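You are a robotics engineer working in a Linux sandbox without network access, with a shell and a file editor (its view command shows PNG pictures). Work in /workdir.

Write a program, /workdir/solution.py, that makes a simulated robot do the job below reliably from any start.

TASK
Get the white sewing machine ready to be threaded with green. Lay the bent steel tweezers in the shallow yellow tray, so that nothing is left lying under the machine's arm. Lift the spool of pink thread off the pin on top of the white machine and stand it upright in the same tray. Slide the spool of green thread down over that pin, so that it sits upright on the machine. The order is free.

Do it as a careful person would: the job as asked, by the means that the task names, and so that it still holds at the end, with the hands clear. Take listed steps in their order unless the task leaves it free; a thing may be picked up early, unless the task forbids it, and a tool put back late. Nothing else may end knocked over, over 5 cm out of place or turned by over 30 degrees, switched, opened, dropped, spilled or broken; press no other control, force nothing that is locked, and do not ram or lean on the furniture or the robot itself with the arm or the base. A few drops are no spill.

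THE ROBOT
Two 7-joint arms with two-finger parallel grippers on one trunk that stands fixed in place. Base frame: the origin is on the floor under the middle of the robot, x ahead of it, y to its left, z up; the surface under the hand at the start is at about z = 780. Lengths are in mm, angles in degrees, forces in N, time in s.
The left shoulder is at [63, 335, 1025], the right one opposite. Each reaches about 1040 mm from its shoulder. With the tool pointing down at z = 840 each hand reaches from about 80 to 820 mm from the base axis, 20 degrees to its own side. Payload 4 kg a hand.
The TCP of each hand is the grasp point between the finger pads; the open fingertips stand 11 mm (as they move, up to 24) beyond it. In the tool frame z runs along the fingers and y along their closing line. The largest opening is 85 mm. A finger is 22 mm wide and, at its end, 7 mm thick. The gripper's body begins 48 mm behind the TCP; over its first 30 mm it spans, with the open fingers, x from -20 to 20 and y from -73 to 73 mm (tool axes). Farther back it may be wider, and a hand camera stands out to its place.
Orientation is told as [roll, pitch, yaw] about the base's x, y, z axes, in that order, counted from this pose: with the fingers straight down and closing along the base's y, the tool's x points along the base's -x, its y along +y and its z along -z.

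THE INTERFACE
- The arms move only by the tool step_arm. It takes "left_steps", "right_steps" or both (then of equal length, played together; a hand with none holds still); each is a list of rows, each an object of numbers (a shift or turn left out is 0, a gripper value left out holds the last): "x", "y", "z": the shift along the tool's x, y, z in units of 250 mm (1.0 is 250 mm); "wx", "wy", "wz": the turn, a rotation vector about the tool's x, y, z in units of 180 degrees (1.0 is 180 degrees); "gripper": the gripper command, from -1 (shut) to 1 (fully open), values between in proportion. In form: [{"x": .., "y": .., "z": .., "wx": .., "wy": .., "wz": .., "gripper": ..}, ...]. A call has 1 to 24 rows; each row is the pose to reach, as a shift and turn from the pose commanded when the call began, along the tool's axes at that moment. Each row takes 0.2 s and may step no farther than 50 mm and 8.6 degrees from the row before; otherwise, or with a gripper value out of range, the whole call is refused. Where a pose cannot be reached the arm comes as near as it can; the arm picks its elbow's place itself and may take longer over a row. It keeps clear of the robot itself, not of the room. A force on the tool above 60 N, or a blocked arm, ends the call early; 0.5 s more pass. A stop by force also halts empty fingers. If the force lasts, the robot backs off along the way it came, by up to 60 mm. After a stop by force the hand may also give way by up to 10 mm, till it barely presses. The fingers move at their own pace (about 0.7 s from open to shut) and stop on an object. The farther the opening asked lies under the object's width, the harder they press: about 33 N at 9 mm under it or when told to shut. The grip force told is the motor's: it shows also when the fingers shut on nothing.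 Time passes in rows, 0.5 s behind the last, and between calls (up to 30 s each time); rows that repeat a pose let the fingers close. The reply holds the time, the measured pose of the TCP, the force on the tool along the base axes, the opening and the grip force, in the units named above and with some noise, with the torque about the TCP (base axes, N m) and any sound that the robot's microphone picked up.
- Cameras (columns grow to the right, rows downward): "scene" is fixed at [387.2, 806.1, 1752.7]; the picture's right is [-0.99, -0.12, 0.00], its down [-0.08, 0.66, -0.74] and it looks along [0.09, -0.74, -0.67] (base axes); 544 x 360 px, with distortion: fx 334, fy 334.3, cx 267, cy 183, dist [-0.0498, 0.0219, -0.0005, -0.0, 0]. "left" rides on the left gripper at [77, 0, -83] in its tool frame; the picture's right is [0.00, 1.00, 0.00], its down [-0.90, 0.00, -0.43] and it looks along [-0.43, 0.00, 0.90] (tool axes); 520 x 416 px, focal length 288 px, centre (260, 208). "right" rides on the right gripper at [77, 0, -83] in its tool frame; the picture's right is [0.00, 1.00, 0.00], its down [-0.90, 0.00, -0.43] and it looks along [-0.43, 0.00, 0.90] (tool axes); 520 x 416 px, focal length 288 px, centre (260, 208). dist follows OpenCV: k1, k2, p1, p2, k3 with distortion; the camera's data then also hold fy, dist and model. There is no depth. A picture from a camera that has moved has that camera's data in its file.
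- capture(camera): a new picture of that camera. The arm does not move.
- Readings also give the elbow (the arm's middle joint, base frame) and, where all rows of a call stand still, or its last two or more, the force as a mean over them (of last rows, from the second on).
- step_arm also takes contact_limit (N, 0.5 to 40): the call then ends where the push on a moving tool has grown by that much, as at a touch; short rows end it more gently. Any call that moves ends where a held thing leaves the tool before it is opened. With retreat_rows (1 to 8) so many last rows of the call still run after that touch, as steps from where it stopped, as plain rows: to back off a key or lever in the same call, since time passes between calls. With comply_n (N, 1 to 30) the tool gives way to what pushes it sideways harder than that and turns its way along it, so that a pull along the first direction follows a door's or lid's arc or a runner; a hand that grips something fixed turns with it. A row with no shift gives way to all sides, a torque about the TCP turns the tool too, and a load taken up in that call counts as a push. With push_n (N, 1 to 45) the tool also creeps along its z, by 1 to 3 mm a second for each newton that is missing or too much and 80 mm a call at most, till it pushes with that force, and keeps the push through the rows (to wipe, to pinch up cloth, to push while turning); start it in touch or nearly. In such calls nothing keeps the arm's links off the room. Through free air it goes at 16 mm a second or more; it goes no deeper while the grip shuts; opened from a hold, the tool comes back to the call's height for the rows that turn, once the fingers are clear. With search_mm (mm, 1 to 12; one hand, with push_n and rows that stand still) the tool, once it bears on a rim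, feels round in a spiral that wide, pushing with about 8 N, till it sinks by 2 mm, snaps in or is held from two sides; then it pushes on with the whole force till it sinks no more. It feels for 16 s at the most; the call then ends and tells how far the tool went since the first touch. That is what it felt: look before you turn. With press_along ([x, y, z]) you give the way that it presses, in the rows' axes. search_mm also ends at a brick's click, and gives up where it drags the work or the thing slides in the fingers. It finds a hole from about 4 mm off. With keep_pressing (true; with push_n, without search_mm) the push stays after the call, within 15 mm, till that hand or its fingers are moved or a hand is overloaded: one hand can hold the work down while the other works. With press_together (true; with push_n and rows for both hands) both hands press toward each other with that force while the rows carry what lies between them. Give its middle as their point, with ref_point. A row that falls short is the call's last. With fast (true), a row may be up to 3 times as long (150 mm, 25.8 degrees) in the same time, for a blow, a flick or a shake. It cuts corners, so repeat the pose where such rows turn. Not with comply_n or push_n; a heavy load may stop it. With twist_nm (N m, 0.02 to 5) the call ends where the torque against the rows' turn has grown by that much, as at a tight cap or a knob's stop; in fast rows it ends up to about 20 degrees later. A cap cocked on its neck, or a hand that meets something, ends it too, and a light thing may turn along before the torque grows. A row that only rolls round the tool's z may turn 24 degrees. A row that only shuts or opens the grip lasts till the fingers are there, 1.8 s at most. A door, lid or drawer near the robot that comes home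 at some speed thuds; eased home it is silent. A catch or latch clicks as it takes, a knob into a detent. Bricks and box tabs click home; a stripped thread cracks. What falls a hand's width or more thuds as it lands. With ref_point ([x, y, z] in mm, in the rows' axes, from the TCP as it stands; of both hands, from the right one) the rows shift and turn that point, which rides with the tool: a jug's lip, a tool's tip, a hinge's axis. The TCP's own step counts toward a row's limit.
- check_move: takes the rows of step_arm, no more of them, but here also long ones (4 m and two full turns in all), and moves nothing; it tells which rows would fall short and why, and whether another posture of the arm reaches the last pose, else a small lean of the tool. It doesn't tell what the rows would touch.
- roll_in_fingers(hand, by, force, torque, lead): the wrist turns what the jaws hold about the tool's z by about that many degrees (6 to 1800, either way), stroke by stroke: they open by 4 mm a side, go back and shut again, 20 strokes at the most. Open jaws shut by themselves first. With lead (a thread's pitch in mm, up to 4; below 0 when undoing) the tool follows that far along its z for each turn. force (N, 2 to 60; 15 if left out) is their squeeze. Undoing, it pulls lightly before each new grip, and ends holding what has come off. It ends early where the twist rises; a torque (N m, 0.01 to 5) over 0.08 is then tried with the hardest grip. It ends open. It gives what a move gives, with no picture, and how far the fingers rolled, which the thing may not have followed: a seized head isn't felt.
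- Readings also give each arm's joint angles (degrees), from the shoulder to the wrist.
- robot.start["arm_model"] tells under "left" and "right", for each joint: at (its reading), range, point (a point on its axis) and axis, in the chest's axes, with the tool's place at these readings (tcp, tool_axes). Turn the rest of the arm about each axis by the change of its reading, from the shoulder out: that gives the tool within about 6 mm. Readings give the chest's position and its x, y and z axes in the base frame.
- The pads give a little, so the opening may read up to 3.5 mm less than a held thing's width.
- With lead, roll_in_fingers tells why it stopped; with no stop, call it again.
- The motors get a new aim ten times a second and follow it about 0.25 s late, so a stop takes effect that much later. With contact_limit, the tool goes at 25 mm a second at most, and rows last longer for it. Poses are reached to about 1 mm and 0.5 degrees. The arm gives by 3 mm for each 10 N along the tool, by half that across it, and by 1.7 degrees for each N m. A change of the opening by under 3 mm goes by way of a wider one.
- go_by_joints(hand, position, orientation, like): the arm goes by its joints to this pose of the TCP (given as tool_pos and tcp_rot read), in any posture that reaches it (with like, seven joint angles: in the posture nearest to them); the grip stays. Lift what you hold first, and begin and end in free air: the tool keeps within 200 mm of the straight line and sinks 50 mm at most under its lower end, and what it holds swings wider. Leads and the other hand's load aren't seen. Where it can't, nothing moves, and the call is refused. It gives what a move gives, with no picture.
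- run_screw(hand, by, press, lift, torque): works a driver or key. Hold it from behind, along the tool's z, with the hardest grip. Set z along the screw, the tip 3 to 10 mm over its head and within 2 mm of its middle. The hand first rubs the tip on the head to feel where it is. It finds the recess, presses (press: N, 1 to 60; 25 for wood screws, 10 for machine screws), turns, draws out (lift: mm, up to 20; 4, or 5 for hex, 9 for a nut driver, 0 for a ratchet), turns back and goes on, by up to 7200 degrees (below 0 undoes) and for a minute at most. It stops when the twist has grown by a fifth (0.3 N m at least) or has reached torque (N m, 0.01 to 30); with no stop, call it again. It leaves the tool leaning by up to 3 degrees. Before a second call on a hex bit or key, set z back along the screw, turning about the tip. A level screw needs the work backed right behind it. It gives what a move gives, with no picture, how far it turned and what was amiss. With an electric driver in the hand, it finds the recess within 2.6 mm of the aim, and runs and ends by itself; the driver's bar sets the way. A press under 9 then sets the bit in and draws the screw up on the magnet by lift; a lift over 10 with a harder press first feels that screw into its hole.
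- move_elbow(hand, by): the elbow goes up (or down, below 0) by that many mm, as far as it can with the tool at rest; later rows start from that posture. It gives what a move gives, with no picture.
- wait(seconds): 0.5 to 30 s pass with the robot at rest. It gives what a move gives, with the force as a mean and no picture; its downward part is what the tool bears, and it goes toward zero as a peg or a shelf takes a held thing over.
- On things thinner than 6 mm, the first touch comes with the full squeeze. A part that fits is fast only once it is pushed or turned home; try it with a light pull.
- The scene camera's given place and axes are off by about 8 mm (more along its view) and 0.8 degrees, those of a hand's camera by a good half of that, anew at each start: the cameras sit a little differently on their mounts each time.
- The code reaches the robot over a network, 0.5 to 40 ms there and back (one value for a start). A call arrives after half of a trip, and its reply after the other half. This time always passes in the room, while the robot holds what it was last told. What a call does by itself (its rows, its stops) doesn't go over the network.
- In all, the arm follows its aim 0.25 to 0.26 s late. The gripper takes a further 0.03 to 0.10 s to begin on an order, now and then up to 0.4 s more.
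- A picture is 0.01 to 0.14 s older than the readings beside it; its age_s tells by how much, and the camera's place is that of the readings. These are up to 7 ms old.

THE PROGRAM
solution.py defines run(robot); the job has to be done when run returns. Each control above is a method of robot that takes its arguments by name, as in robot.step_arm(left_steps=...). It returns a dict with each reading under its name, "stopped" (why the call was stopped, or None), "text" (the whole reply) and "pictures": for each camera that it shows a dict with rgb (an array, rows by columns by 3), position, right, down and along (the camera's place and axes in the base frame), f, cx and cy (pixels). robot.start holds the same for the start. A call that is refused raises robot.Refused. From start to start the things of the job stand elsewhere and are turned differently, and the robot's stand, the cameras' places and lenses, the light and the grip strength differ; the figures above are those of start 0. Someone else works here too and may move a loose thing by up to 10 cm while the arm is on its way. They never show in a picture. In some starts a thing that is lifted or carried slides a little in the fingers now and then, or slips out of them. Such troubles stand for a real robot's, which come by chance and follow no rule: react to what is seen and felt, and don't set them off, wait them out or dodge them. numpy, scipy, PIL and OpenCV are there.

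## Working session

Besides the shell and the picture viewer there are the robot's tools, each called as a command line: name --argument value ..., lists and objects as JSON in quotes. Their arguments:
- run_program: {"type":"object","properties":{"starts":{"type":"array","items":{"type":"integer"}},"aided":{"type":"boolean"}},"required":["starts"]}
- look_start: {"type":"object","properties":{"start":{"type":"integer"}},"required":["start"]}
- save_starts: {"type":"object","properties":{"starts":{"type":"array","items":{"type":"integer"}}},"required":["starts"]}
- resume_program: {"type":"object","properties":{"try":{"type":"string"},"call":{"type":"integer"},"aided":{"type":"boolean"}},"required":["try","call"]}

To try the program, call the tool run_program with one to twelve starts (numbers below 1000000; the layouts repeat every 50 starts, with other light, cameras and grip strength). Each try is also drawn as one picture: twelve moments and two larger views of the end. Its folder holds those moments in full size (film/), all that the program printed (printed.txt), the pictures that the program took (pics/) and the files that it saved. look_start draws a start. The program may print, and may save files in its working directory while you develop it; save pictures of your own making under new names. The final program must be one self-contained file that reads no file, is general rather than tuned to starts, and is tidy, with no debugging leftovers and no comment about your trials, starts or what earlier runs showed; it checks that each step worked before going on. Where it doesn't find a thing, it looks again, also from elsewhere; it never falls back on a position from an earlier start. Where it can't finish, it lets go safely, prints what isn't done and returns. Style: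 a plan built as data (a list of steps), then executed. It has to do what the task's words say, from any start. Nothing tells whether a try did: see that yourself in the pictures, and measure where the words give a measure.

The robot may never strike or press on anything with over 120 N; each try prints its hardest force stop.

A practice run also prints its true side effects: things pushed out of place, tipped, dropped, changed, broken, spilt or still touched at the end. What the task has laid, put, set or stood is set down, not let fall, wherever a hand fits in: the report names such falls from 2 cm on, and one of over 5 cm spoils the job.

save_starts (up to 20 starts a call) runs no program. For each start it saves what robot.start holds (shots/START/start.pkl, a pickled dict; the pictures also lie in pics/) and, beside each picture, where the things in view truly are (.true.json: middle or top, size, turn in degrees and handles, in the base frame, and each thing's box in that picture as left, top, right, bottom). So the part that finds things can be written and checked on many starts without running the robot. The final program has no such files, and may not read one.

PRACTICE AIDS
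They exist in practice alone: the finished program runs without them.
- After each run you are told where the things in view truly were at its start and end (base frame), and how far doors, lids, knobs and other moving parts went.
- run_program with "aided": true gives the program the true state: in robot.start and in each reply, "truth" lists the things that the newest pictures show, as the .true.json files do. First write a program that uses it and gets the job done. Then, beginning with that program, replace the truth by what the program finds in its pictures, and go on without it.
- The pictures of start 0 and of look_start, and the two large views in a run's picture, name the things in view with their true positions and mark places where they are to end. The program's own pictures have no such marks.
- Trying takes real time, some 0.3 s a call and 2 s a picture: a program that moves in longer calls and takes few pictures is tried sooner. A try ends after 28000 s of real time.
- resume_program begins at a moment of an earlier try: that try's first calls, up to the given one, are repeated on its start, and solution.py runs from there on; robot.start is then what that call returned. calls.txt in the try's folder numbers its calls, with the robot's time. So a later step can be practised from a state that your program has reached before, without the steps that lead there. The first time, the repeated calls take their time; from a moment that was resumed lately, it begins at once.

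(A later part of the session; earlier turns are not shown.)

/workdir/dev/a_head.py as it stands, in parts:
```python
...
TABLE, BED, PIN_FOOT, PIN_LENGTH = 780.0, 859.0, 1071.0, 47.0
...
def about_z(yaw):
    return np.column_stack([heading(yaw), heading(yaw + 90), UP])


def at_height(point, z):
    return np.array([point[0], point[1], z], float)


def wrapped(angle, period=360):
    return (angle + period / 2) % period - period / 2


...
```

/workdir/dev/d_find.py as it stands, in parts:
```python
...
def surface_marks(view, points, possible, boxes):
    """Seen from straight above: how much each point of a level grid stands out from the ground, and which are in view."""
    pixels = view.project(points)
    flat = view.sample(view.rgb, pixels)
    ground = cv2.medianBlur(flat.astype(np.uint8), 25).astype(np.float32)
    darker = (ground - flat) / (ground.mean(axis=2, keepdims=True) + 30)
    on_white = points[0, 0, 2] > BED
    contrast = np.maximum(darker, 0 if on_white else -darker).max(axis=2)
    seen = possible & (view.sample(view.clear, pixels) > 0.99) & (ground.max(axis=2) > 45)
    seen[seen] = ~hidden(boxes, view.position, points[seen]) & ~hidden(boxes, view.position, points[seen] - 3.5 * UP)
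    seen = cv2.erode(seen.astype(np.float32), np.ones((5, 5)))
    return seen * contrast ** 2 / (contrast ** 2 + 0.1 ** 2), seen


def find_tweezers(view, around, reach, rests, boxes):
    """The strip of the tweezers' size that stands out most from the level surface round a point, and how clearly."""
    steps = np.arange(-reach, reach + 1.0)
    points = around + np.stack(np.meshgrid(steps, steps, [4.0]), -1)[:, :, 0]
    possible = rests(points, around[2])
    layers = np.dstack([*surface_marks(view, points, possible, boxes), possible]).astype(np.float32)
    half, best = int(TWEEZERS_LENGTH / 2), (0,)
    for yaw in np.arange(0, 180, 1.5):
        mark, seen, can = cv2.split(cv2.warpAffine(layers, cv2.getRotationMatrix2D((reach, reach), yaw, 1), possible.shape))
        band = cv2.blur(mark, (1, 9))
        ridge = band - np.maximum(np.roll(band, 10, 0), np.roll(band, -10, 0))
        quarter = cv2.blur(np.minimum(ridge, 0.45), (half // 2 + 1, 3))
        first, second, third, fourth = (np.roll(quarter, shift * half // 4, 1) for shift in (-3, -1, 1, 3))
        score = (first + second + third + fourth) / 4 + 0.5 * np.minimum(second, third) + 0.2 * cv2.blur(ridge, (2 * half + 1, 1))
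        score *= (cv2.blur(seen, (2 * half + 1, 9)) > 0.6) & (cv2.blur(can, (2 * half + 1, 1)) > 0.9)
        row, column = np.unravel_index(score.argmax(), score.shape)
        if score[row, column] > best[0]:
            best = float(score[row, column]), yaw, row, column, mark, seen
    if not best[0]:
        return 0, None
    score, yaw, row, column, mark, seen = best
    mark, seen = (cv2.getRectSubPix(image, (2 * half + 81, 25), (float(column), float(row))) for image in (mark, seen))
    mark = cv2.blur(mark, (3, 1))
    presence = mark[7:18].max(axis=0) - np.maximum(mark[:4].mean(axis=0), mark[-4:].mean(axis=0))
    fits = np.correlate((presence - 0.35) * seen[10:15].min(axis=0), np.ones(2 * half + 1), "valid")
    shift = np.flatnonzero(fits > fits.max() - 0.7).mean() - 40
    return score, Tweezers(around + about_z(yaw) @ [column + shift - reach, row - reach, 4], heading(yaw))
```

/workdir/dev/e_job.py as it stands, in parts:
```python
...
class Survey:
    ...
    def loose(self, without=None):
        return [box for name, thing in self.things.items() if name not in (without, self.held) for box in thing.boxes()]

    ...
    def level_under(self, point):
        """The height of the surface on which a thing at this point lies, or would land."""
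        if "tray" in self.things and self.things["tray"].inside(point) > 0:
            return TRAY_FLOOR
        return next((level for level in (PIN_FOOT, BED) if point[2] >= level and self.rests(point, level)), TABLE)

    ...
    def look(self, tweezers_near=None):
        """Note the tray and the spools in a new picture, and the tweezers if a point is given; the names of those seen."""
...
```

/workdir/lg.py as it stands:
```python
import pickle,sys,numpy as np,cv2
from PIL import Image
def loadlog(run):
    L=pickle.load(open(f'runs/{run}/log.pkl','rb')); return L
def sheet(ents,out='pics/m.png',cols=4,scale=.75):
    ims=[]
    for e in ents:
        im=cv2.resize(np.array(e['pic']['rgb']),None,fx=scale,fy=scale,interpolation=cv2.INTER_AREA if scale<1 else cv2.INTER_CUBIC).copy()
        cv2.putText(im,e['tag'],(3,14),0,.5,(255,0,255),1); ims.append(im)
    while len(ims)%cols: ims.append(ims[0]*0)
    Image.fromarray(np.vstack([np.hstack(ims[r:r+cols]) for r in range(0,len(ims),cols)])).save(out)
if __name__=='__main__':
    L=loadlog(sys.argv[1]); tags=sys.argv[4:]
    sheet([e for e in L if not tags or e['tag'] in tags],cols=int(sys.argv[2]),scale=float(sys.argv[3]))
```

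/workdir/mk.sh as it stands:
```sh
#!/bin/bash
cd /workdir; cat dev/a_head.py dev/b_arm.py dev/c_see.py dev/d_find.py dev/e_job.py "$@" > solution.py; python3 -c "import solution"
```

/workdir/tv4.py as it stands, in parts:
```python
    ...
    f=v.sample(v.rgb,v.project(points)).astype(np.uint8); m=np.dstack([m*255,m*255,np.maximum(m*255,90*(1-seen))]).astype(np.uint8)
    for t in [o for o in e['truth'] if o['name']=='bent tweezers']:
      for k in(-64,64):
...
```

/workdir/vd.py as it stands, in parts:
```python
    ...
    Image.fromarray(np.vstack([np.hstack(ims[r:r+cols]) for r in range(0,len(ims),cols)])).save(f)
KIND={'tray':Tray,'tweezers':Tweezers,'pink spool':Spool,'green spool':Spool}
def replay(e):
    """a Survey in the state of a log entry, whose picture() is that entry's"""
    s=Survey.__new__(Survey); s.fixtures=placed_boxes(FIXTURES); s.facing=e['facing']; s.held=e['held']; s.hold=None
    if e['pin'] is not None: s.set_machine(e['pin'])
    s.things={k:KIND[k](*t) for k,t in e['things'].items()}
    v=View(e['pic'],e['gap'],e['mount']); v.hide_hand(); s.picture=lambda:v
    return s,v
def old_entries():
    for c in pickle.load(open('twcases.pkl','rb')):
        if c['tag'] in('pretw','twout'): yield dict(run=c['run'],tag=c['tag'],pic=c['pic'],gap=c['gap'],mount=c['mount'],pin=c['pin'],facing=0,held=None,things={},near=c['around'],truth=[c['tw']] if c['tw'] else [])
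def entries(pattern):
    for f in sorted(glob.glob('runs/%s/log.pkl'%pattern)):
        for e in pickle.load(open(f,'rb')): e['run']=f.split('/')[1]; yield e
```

View /workdir/pics/z.png

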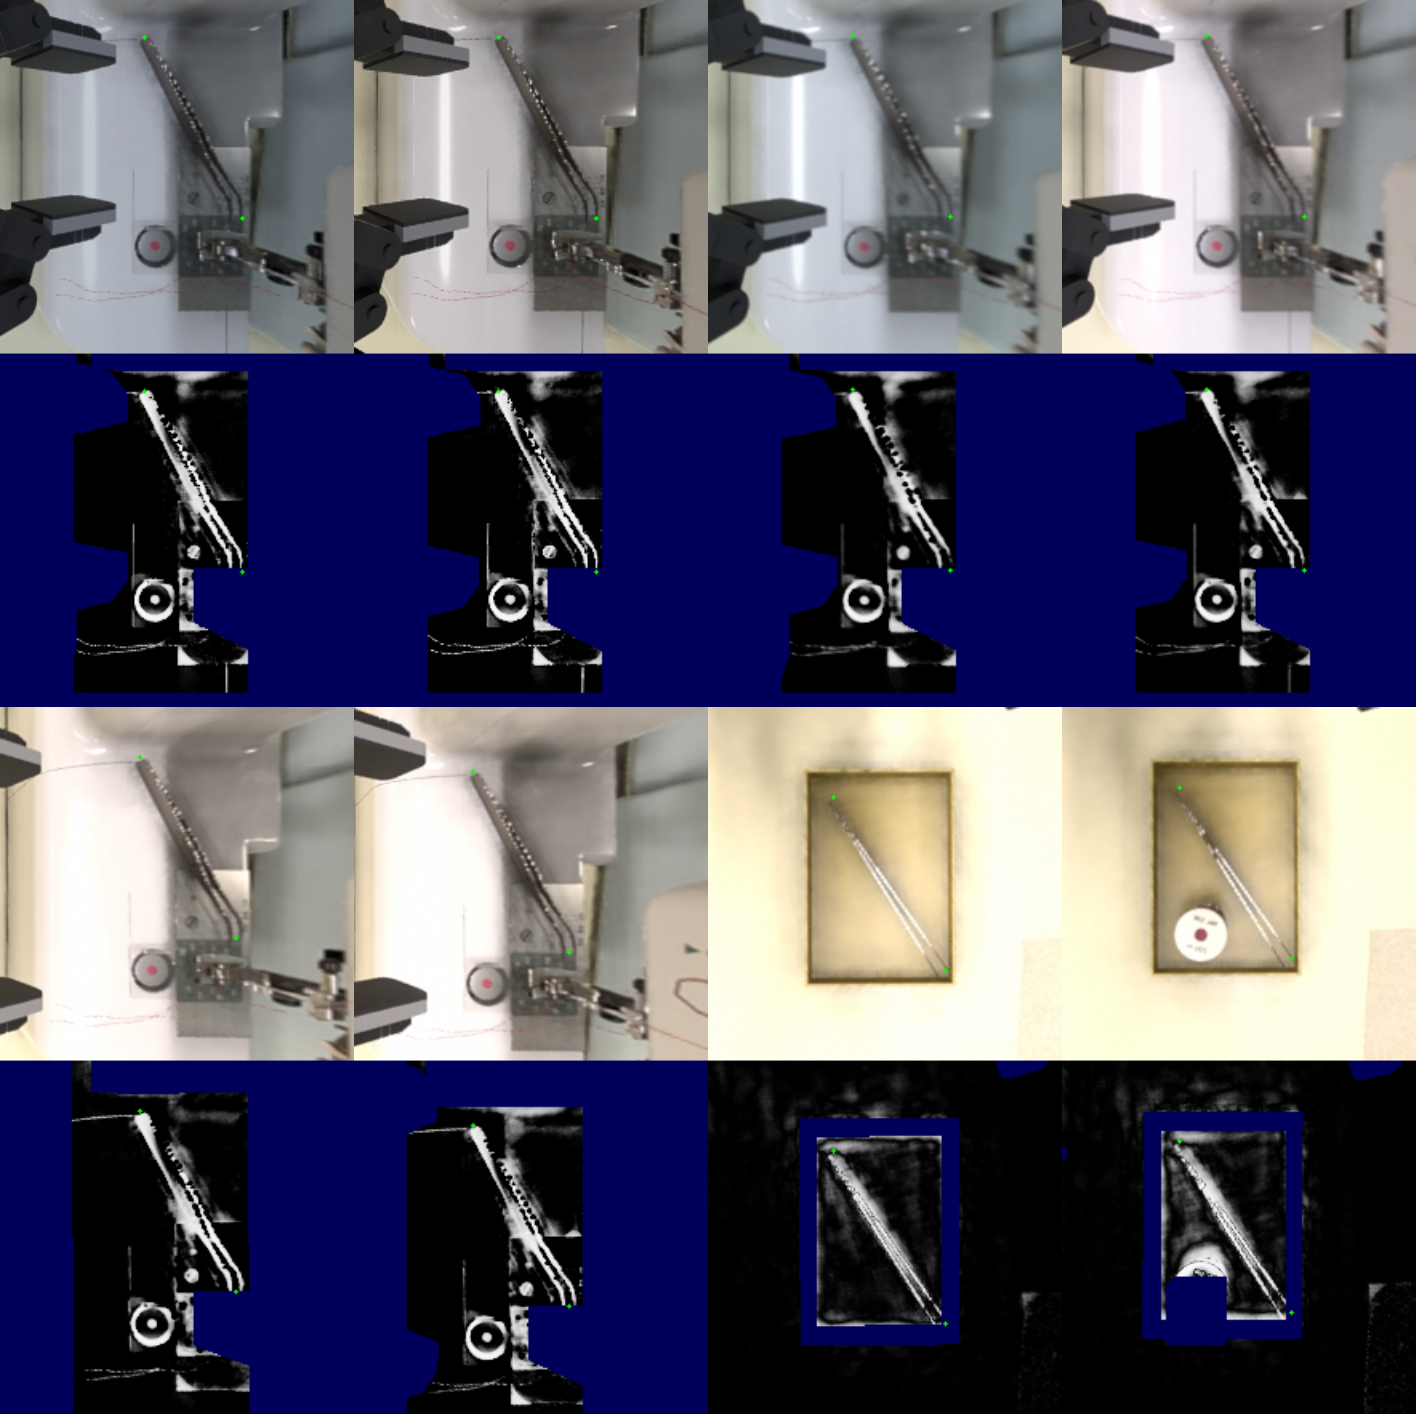

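```bash
cd /workdir && python3 - <<'E'
s=open('dev/d_find.py').read()
s=s.replace("    return seen * contrast ** 2 / (contrast ** 2 + 0.1 ** 2), seen","    contrast = cv2.morphologyEx(contrast * seen, cv2.MORPH_CLOSE, np.ones((KC, KC)))     # glints leave holes\n    return contrast ** 2 / (contrast ** 2 + 0.1 ** 2), seen")
s=s.replace("np.roll(band, 10, 0), np.roll(band, -10, 0)","np.roll(band, FL, 0), np.roll(band, -FL, 0)").replace("np.minimum(ridge, 0.45)","np.minimum(ridge, CAP)")
s=s.replace("(2 * half + 81, 25)","(2 * half + 81, 29)").replace("mark[7:18].max","mark[9:20].max").replace("seen[10:15].min","seen[12:17].min")
s+="\nimport os\nKC=int(os.environ.get('KC',5)); FL=int(os.environ.get('FL',12)); CAP=float(os.environ.get('CAP',.45))\n"
open('dev/d_find.py','w').write(s)
E
cat > tv2.py <<'E'
from vd import *
import sys
last=None
E=(list(old_entries()) if 'old' in sys.argv else [])+[e for p in sys.argv[1:] for e in entries(p) if e.get('near') is not None]
for e in E:
    s,v=replay(e); around=at_height(e['near'],s.level_under(e['near']))
    if 'tray' in s.things: s.look()
    sc,f=find_tweezers(v,around,150 if around[2]<BED else 130,s.rests,s.fixed+s.loose('tweezers'))
    o='%s%s %.2f'%(e['tag'],'B' if around[2]==BED else '',sc); tw=[o for o in e['truth'] if o['name']=='bent tweezers']
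    if tw and f and sc>.15 and e['tag']!='twout':
        tw=tw[0]; d=about_z(tw['yaw']).T@(f.middle-tw['centre']); o+=' [%d %d] %d'%(*np.round(d[:2]),wrapped(f.yaw-tw['yaw'],180))
    if e['run']!=last: print('\n' if e['run'][:3] not in('019','012') else '',e['run'],end=' ')
    last=e['run']; print(o,end=' | ')
print()
E
(KC=5 FL=12 python3 tv2.py old '021*' > /tmp/a.txt &); KC=7 FL=13 CAP=.6 python3 tv2.py old '021*'; sleep 3; cat /tmp/a.txt
```

```text
 019_start3 pretwB 0.90 [0 0] 0 | twoutB 0.21 |  019_start0 pretwB 0.92 [-3 1] 0 | twoutB 0.25 |  019_start4 pretwB 0.89 [-2 0] 1 | twoutB 0.27 |  019_start8 pretwB 0.84 [-1 0] 0 | twoutB 0.28 |  019_start9 pretwB 0.90 [-2 1] 0 | twoutB 0.32 |  019_start13 pretwB 0.90 [-2 4] 0 | twoutB 0.30 |  012_start3 pretwB 0.90 [0 0] 0 | twoutB 0.22 | 
 021_start3 4B 0.84 [0 0] 0 | 5B 0.86 [0 0] 0 | 7 0.89 [1 2] 1 | 19 0.80 [1 2] 0 | 
 019_start3 pretwB 0.71 [0 -1] 0 | twoutB 0.16 |  019_start0 pretwB 0.76 [-2 0] 1 | twoutB 0.26 |  019_start4 pretwB 0.73 [-1 -1] 1 | twoutB 0.24 |  019_start8 pretwB 0.63 [-1 0] 0 | twoutB 0.25 |  019_start9 pretwB 0.69 [-1 1] 1 | twoutB 0.31 |  019_start13 pretwB 0.73 [-2 3] 0 | twoutB 0.30 |  012_start3 pretwB 0.71 [0 -1] 0 | twoutB 0.16 | 
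 021_start3 4B 0.57 [0 0] 0 | 5B 0.69 [1 -1] 1 | 7 0.72 [-1 1] 1 | 19 0.70 [-12 2] 1 | 
```

```bash
cd /workdir && cat mk.sh && wc -l dev/*.py && cat dev/a_head.py dev/b_arm.py
```

```text
#!/bin/bash
cd /workdir; cat dev/a_head.py dev/b_arm.py dev/c_see.py dev/d_find.py dev/e_job.py "$@" > solution.py; python3 -c "import solution"
  168 dev/a_head.py
  198 dev/b_arm.py
  168 dev/c_see.py
  221 dev/d_find.py
   14 dev/e1.py
   16 dev/e2.py
   68 dev/e3.py
   68 dev/e4.py
   18 dev/e5.py
   86 dev/e6.py
  538 dev/e_job.py
    8 dev/go0.py
   40 dev/kin.py
   58 dev/lib0.py
   22 dev/r1.py
   22 dev/r2.py
   66 dev/x_log.py
 1779 total
"""Get the white sewing machine ready to be threaded with green.

The right arm does the work and finds everything with its own camera; the left arm stands aside.
Lengths are in mm, angles in degrees, places in the base frame unless a name says otherwise.
"""
import copy
import itertools
import warnings
from collections import namedtuple

import cv2
import numpy as np
from scipy.spatial.transform import Rotation as Rot

UP = np.array([0.0, 0.0, 1.0])
TOOL_AT_ZERO = np.diag([-1.0, 1.0, -1.0])
CAMERA_IN_TOOL = np.array([77.0, 0.0, -83.0])
CAMERA_TILT = 25.5

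# Sizes of the things and the heights of what they rest on.
TABLE, BED, PIN_FOOT, PIN_LENGTH = 780.0, 859.0, 1071.0, 47.0
SPOOL_HEIGHT, SPOOL_RADIUS = 43.0, 14.0
SPOOLS = {"pink spool": "pink", "green spool": "green"}
TWEEZERS_LENGTH = 128.0
TRAY_FLOOR, TRAY_RIM = 782.0, 798.0
TRAY_OUTER, TRAY_INNER = np.array([65.0, 45.0]), np.array([61.0, 41.0])

# The machine as rounded boxes (low corner, high corner, rounding); origin under the pin, x to its back.
MACHINE = [
    ([-120, -64, 700], [10, 272, BED], 12),     # bed
    ([-96, -62, 700], [30, 58, 1069], 16),      # pillar
    ([-63, 0, 985], [20, 272, 1063], 8),        # arm
    ([-56, 138, 935], [20, 272, 1063], 8),      # head
    ([-32, 186, 850], [8, 216, 950], 2),        # needle and presser foot
    ([-118, -32, 880], [-80, 26, 1040], 10),    # dials and reverse lever
    ([-75, -85, 960], [5, -50, 1040], 10),      # handwheel
    ([-54, -2, 1060], [-38, 36, 1088], 3),      # bobbin winder
    ([-62, 125, 1055], [10, 215, 1082], 5),     # tension dial and thread guides
]
BOBBIN_MARK = np.array([-55.0, 204.5, 0.0])     # the red spot under the bobbin's cover
# What stands round it: the second machine, the wall, the pedal, the iron and the small wares.
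SURROUNDINGS = [
    ([90, -70, 700], [330, 340, 1125], 10),
    ([200, -2000, 0], [900, 2000, 2500], 0),
    ([-240, -275, 700], [-100, -175, 815], 5),
    ([-330, -2000, 700], [330, -380, 930], 10),
    ([-60, 300, 700], [330, 2000, 870], 10),
]
# The part of the table where loose things are looked for.
WORK_AREA = [([-530, -380, 0], [80, 600, 2000], 0)]
# The table top and the robot's own uprights, in the base frame.
FIXTURES = [
    ([-2000, -2000, 0], [2000, 2000, TABLE], 0),
    ([-300, -110, 0], [-20, 110, 2000], 50),
    ([0, -395, 0], [125, -270, 950], 55),
]
UNEXPLORED = [([150, -2000, 0], [2000, 2000, 1130], 0)]


class Failure(Exception):
    """A step that could not be done."""


# ---------------------------------------------------------------- geometry

def heading(yaw):
    return np.array([np.cos(np.radians(yaw)), np.sin(np.radians(yaw)), 0.0])


def yaw_of(direction):
    return float(np.degrees(np.arctan2(direction[1], direction[0])))


def unit(vector):
    return vector / np.linalg.norm(vector, axis=-1, keepdims=True)


def about_z(yaw):
    return np.column_stack([heading(yaw), heading(yaw + 90), UP])


def at_height(point, z):
    return np.array([point[0], point[1], z], float)


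def wrapped(angle, period=360):
    return (angle + period / 2) % period - period / 2


def aim(yaw, dip):
    """Tool axes for fingers that point along yaw, dip under the horizon, close level and have the camera on top."""
    cos, sin = np.cos(np.radians(dip)), np.sin(np.radians(dip))
    x, z = heading(yaw) * sin + UP * cos, heading(yaw) * cos - UP * sin
    return np.column_stack([x, np.cross(z, x), z])


def viewpoint(target, yaw, dip, distance):
    """The tool pose whose camera sees target along yaw, dip under the horizon, a little above the picture's middle."""
    rot = aim(yaw, dip - CAMERA_TILT + 7)
    return target - aim(yaw, dip)[:, 2] * distance - rot @ CAMERA_IN_TOOL, rot


def apart(poses, others):
    """How unlike two lists of poses are; a degree counts as 3 mm."""
    return max(np.linalg.norm(pos - other) + 3 * np.degrees(Rot.from_matrix(rot.T @ turned).magnitude())
               for (pos, rot), (other, turned) in zip(poses, others))


def fingertip_reach(gap):
    """How far the fingertips stand beyond the TCP; they swing forward as they shut."""
    return np.sqrt(57.5 ** 2 - (gap / 2 - 5.5) ** 2) - 33


def block(*spans, n=3):
    return list(itertools.product(*[np.linspace(a, b, n) for a, b in spans]))


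def hand_points(gap):
    """Points on the outside of the hand, in the tool frame."""
    tip, points = fingertip_reach(gap), []
    for side in (1, -1):
        points += [(x, side * y, z) for x in (-11, 11) for y in (gap / 2, gap / 2 + 7)
                   for z in np.linspace(tip, tip - 37, 7)]
        points += [(x, side * ((gap / 2 + 32) * (1 - t) + 68 * t), (tip - 51) * (1 - t) - 78 * t)
                   for x in (-13.5, 13.5) for t in np.linspace(0, 1, 6)]
        points += block((-13.5, 13.5), (side * 30, side * 62), (-80, -90), n=2)
        points += block((-20, 20), (side * 13, side * (gap / 2 + 14)), (tip - 44, -80))
    points += block((-35, -63), (-17, 17), (-77, -120), n=2)
    points += [(-63, y, z) for y in np.linspace(-17, 17, 5) for z in (-77, -84, -91, -100)]
    points += block((40, 85), (-45, 45), (-135, -165))
    points += [(x, y, z) for y in (-14, 14) for x, z in ((63, -90), (89, -78), (101, -104), (75, -116))]
    points += [(45 * np.cos(a), 45 * np.sin(a), z) for z in (-100, -140, -180) for a in np.arange(12) * np.pi / 6]
    return np.array(points, float)


def placed_boxes(boxes, origin=(0, 0, 0), yaw=0):
    return [(np.array(origin, float), about_z(yaw), np.add(low, r), np.subtract(high, r), r) for low, high, r in boxes]


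def clearance(boxes, points):
    """Distance from each point to the nearest box, below zero inside one."""
    nearest = np.full(points.shape[:-1], np.inf)
    for origin, axes, low, high, rounding in boxes:
        local = (points - origin) @ axes
        out = np.maximum(low - local, local - high)
        distance = np.linalg.norm(np.maximum(out, 0), axis=-1) + np.minimum(out.max(-1), 0) - rounding
        nearest = np.minimum(nearest, distance)
    return nearest


def least_clearance(boxes, points, enough):
    """The least distance between any point and any box, or enough if it is more."""
    low, high = points.reshape(-1, 3).min(axis=0), points.reshape(-1, 3).max(axis=0)
    near = [box for box in boxes if clearance([box], (low + high) / 2) < np.linalg.norm(high - low) / 2 + enough]
    return min(enough, clearance(near, points).min())


def hidden(boxes, eye, points):
    """Whether a box stands between the eye and each point."""
    blocked = np.zeros(points.shape[:-1], bool)
    for origin, axes, low, high, rounding in boxes:
        start, way = (eye - origin) @ axes, (points - eye) @ axes + 1e-9
        one, other = (low - rounding - start) / way, (high + rounding - start) / way
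        enter, leave = np.minimum(one, other).max(-1), np.maximum(one, other).min(-1)
        blocked |= (enter < leave) & (enter < 1) & (leave > 0)
    return blocked


# ---------------------------------------------------------------- the arm

class Kinematics:
    """Forward and inverse kinematics of one arm, for many postures at once."""

    def __init__(self, start, side):
        model, chest = start["arm_model"][side], np.array(start["chest position"])
        self.at = np.array(model["at"])
        self.low, self.high = np.array(model["range"]).T
        self.axis = np.array(model["axis"]) / np.linalg.norm(model["axis"], axis=1, keepdims=True)
        self.point = np.array(model["point"]) + chest
        self.tcp = np.array(model["tcp"]) + chest
        self.tool = Rot.from_matrix(np.array(model["tool_axes"]).T).as_matrix()

    def forward(self, q):
        """TCP, tool axes, joint points and Jacobian (lengths in units of 300 mm)."""
        q = np.atleast_2d(q)
        rot, shift = np.tile(np.eye(3), (len(q), 1, 1)), np.zeros((len(q), 3))
        points, axes = [], []
        for j in range(7):
            points.append(rot @ self.point[j] + shift)
            axes.append(rot @ self.axis[j])
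            angle, cross = np.radians(q[:, j] - self.at[j])[:, None, None], np.cross(np.eye(3), self.axis[j])
            rot = rot @ (np.eye(3) + np.sin(angle) * cross + (1 - np.cos(angle)) * (cross @ cross))
            shift = points[-1] - rot @ self.point[j]
        tcp, points, axes = rot @ self.tcp + shift, np.stack(points, 1), np.stack(axes, 1)
        return tcp, rot @ self.tool, points, np.concatenate([np.cross(axes, tcp[:, None] - points) / 300, axes], 2)

    def solve(self, pos, rot, q, rounds):
        """Postures near q that reach the poses, and which of them do."""
        for _ in range(rounds):
            tcp, tool, _, jac = self.forward(q)
            error = np.hstack([(pos - tcp) / 300, Rot.from_matrix(rot @ tool.transpose(0, 2, 1)).as_rotvec()])
            normal = jac.transpose(0, 2, 1) @ jac + 2e-3 * np.eye(6)
            step = (jac @ np.linalg.solve(normal, error[..., None]))[..., 0]
            step /= np.maximum(1, np.abs(step).max(1, keepdims=True) / 0.4)
            q = np.clip(q + np.degrees(step), self.low + 1, self.high - 1)
        return q, np.linalg.norm(error, axis=1) < 0.005

    def link_points(self, q):
        """Points along the middle of the upper arm, the forearm and the wrist."""
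        tcp, tool, points, _ = self.forward(q)
        chain = [points[:, 1], points[:, 3], points[:, 5], tcp - 190 * tool[:, :, 2]]
        return np.stack([a + (b - a) * t for a, b in zip(chain, chain[1:]) for t in np.linspace(0.2, 1, 5)], 1)

    def strain(self, q):
        """A cost that grows near the joints' limits and near singular postures."""
        margin = np.minimum(q - self.low, self.high - q)
        weakest = np.linalg.svd(self.forward(q)[3], compute_uv=False)[:, -1]
        return (np.maximum(0, 1 - margin / 20) ** 2).sum(1) * 60 + np.maximum(0, 1 - weakest / 0.2) ** 2 * 30


class Arm:
    """One arm: planned moves by its joints, straight moves of the tool, and the fingers."""
    LINK_RADIUS = 52

    def __init__(self, robot, side, obstacles):
        self.robot, self.side, self.obstacles = robot, side, obstacles
        self.kinematics = Kinematics(robot.start, side)
        self.random = np.random.default_rng(0)
        self.reply = robot.start
        self.pos, self.rot = self.measured()    # the pose that is commanded
        self.load = []                          # points on what the hand holds, in the tool frame

    def reading(self, name):
        return np.array(self.reply[f"{self.side}_{name}"], float)

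    def measured(self):
        return self.reading("tool_pos"), Rot.from_euler("xyz", self.reading("tcp_rot"), degrees=True).as_matrix() @ TOOL_AT_ZERO

    @property
    def gap(self):
        return float(self.reading("finger_gap"))

    def step(self, rows, **options):
        self.reply = self.robot.step_arm(**{f"{self.side}_steps": rows}, **options)
        if self.reply["stopped"]:
            self.pos, self.rot = self.measured()
        return not self.reply["stopped"]

    def line(self, pos, rot=None, stride=25, **options):
        """Move the tool straight to a pose; False if it was stopped on the way."""
        rot = self.rot if rot is None else rot
        while True:
            shift = self.rot.T @ (pos - self.pos)
            turn = Rot.from_matrix(self.rot.T @ rot).as_rotvec(degrees=True)
            count = int(max(np.linalg.norm(shift) / stride, np.linalg.norm(turn) / 5)) + 1
            shares = np.arange(1, min(count, 24) + 1) / count
            rows = [dict(zip(("x", "y", "z", "wx", "wy", "wz"), (np.r_[shift / 250, turn / 180] * s).tolist()))
                    for s in shares]
            if not self.step(rows, **options):
                return False
            self.pos = self.pos + self.rot @ shift * shares[-1]
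            self.rot = self.rot @ Rot.from_rotvec(turn * shares[-1], degrees=True).as_matrix()
            if count <= 24:
                return True

    def rest(self):
        self.reply = self.robot.wait(seconds=0.5)

    def trim(self):
        """Take out what is left between the commanded and the measured pose."""
        wanted = self.pos, self.rot
        self.rest()
        self.pos, self.rot = self.measured()
        self.line(*wanted)

    def grip(self, gap):
        self.step([{"gripper": float(np.clip(gap / 42.5 - 1, -1, 1))}])

    def link_clearance(self, q):
        points = self.kinematics.link_points(q)
        tcp, tool, joints, _ = self.kinematics.forward(q)
        hand = tcp[:, None] - tool[:, None, :, 2] * np.array([0, 60, 120])[:, None]
        upper = np.concatenate([joints[:, 1:2], points[:, :4]], 1)
        own = np.linalg.norm(hand[:, :, None] - upper[:, None], axis=-1).min((1, 2)) - 160
        return np.minimum(own, clearance(self.obstacles(), points[:, 1:]).min(1) - self.LINK_RADIUS)

    def postures(self, options):
        """For options (cost, poses) the postures from which the poses can be passed in turn, cheapest first."""
        kin, now = self.kinematics, self.reading("joint angles")
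        each = int(np.clip(1500 // len(options), 8, 60))
        owner = np.repeat(np.arange(len(options)), each)
        easy = np.array([0, 45, 0, 95, 0, 0, 0])
        q = easy + self.random.normal(size=(len(owner), 7)) * [45, 20, 35, 25, 50, 40, 60]
        q[::each] = now
        cost, first = np.array([option[0] for option in options], float)[owner], None
        strain = np.zeros(len(owner))
        for k in range(len(options[0][1])):
            pos, rot = (np.array([option[1][k][i] for option in options])[owner] for i in (0, 1))
            before = q
            q, good = kin.solve(pos, rot, q, 20 if k else 45)
            first = first if k else q
            room = self.link_clearance(q)
            good &= (room > 15) & (np.minimum(q - kin.low, kin.high - q).min(1) > 4)
            if k:
                good &= np.abs(q - before).max(1) < 50
            strain = np.maximum(strain, kin.strain(q) + np.maximum(0, 70 - room) * 0.5)
            owner, q, first, cost, strain = (a[good] for a in (owner, q, first, cost, strain))
            if not len(owner):
                return []
        cost += strain + np.abs(first - now).max(1) * 0.1 + np.abs(first - easy) @ [0.03, 0.1, 0.08, 0, 0.06, 0, 0.06]
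        return [(owner[i], first[i]) for i in np.argsort(cost)]

    def room(self, q):
        """The least room round the arm, the hand and what it may hold, in each posture."""
        tcp, tool, _, _ = self.kinematics.forward(q)
        points = tcp[:, None] + np.vstack([hand_points(self.gap)[::2], *self.load]) @ tool.transpose(0, 2, 1)
        return np.minimum(self.link_clearance(q), clearance(self.obstacles(), points).min(1))

    def is_free(self, *postures):
        """Whether the way keeps 35 mm of room; near its two ends it may be as tight as they are."""
        legs = [np.linspace(a, b, int(np.abs(b - a).max() / 2) + 2) for a, b in zip(postures, postures[1:])]
        room = self.room(np.vstack(legs))
        steps = np.arange(len(room))
        needed = np.minimum(35, np.minimum(room[0] - 2 + steps, room[-1] - 2 + steps[::-1]))
        return bool((room >= needed).all())

    def route(self, goal):
        """Postures that lead to the goal with room to spare, or None."""
        now = self.reading("joint angles")
        if self.is_free(now, goal):
            return [goal]
        share = self.random.uniform(0, 1, (600, 1))
        vias = now + (goal - now) * share + self.random.normal(size=(600, 7)) * self.random.uniform(4, 30, (600, 1))
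        vias = np.clip(vias, self.kinematics.low + 5, self.kinematics.high - 5)
        vias = vias[self.room(vias) > 60]
        length = np.linalg.norm(vias - now, axis=1) + np.linalg.norm(vias - goal, axis=1)
        return next(([via, goal] for via in vias[np.argsort(length)[:120:2]] if self.is_free(now, via, goal)), None)

    def swing(self, goal, pose=None):
        """Go straight in joint space, in pieces short enough for the robot to take them as they are."""
        now = self.reading("joint angles")
        tcp = self.kinematics.forward(np.linspace(now, goal, 21))[0]
        bulge = np.linalg.norm(tcp - np.linspace(tcp[0], tcp[-1], 21), axis=1).max()
        if bulge > 110 or tcp[:, 2].min() < min(tcp[0, 2], tcp[-1, 2]) - 30:
            return self.swing((now + goal) / 2) and self.swing(goal, pose)
        pos, rot = pose or [a[0] for a in self.kinematics.forward(goal)[:2]]
        with warnings.catch_warnings():
            warnings.simplefilter("ignore")
            angles = Rot.from_matrix(rot @ TOOL_AT_ZERO).as_euler("xyz", degrees=True)
        try:
            self.reply = self.robot.go_by_joints(hand=self.side, position=pos.tolist(), orientation=angles.tolist(),
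                                                 like=goal.tolist())
        except self.robot.Refused:
            return False
        self.pos, self.rot = self.measured() if self.reply["stopped"] else (pos, rot)
        return not self.reply["stopped"]

    def travel(self, options):
        """Go to the first pose of the best option (cost, poses, ...) that can be carried out, and return that option."""
        for index, goal in self.postures(options)[:40:4] if options else []:
            route = self.route(goal)
            if route and all(self.swing(via) for via in route[:-1]) and self.swing(goal, options[index][1][0]):
                return options[index]
        return None
```

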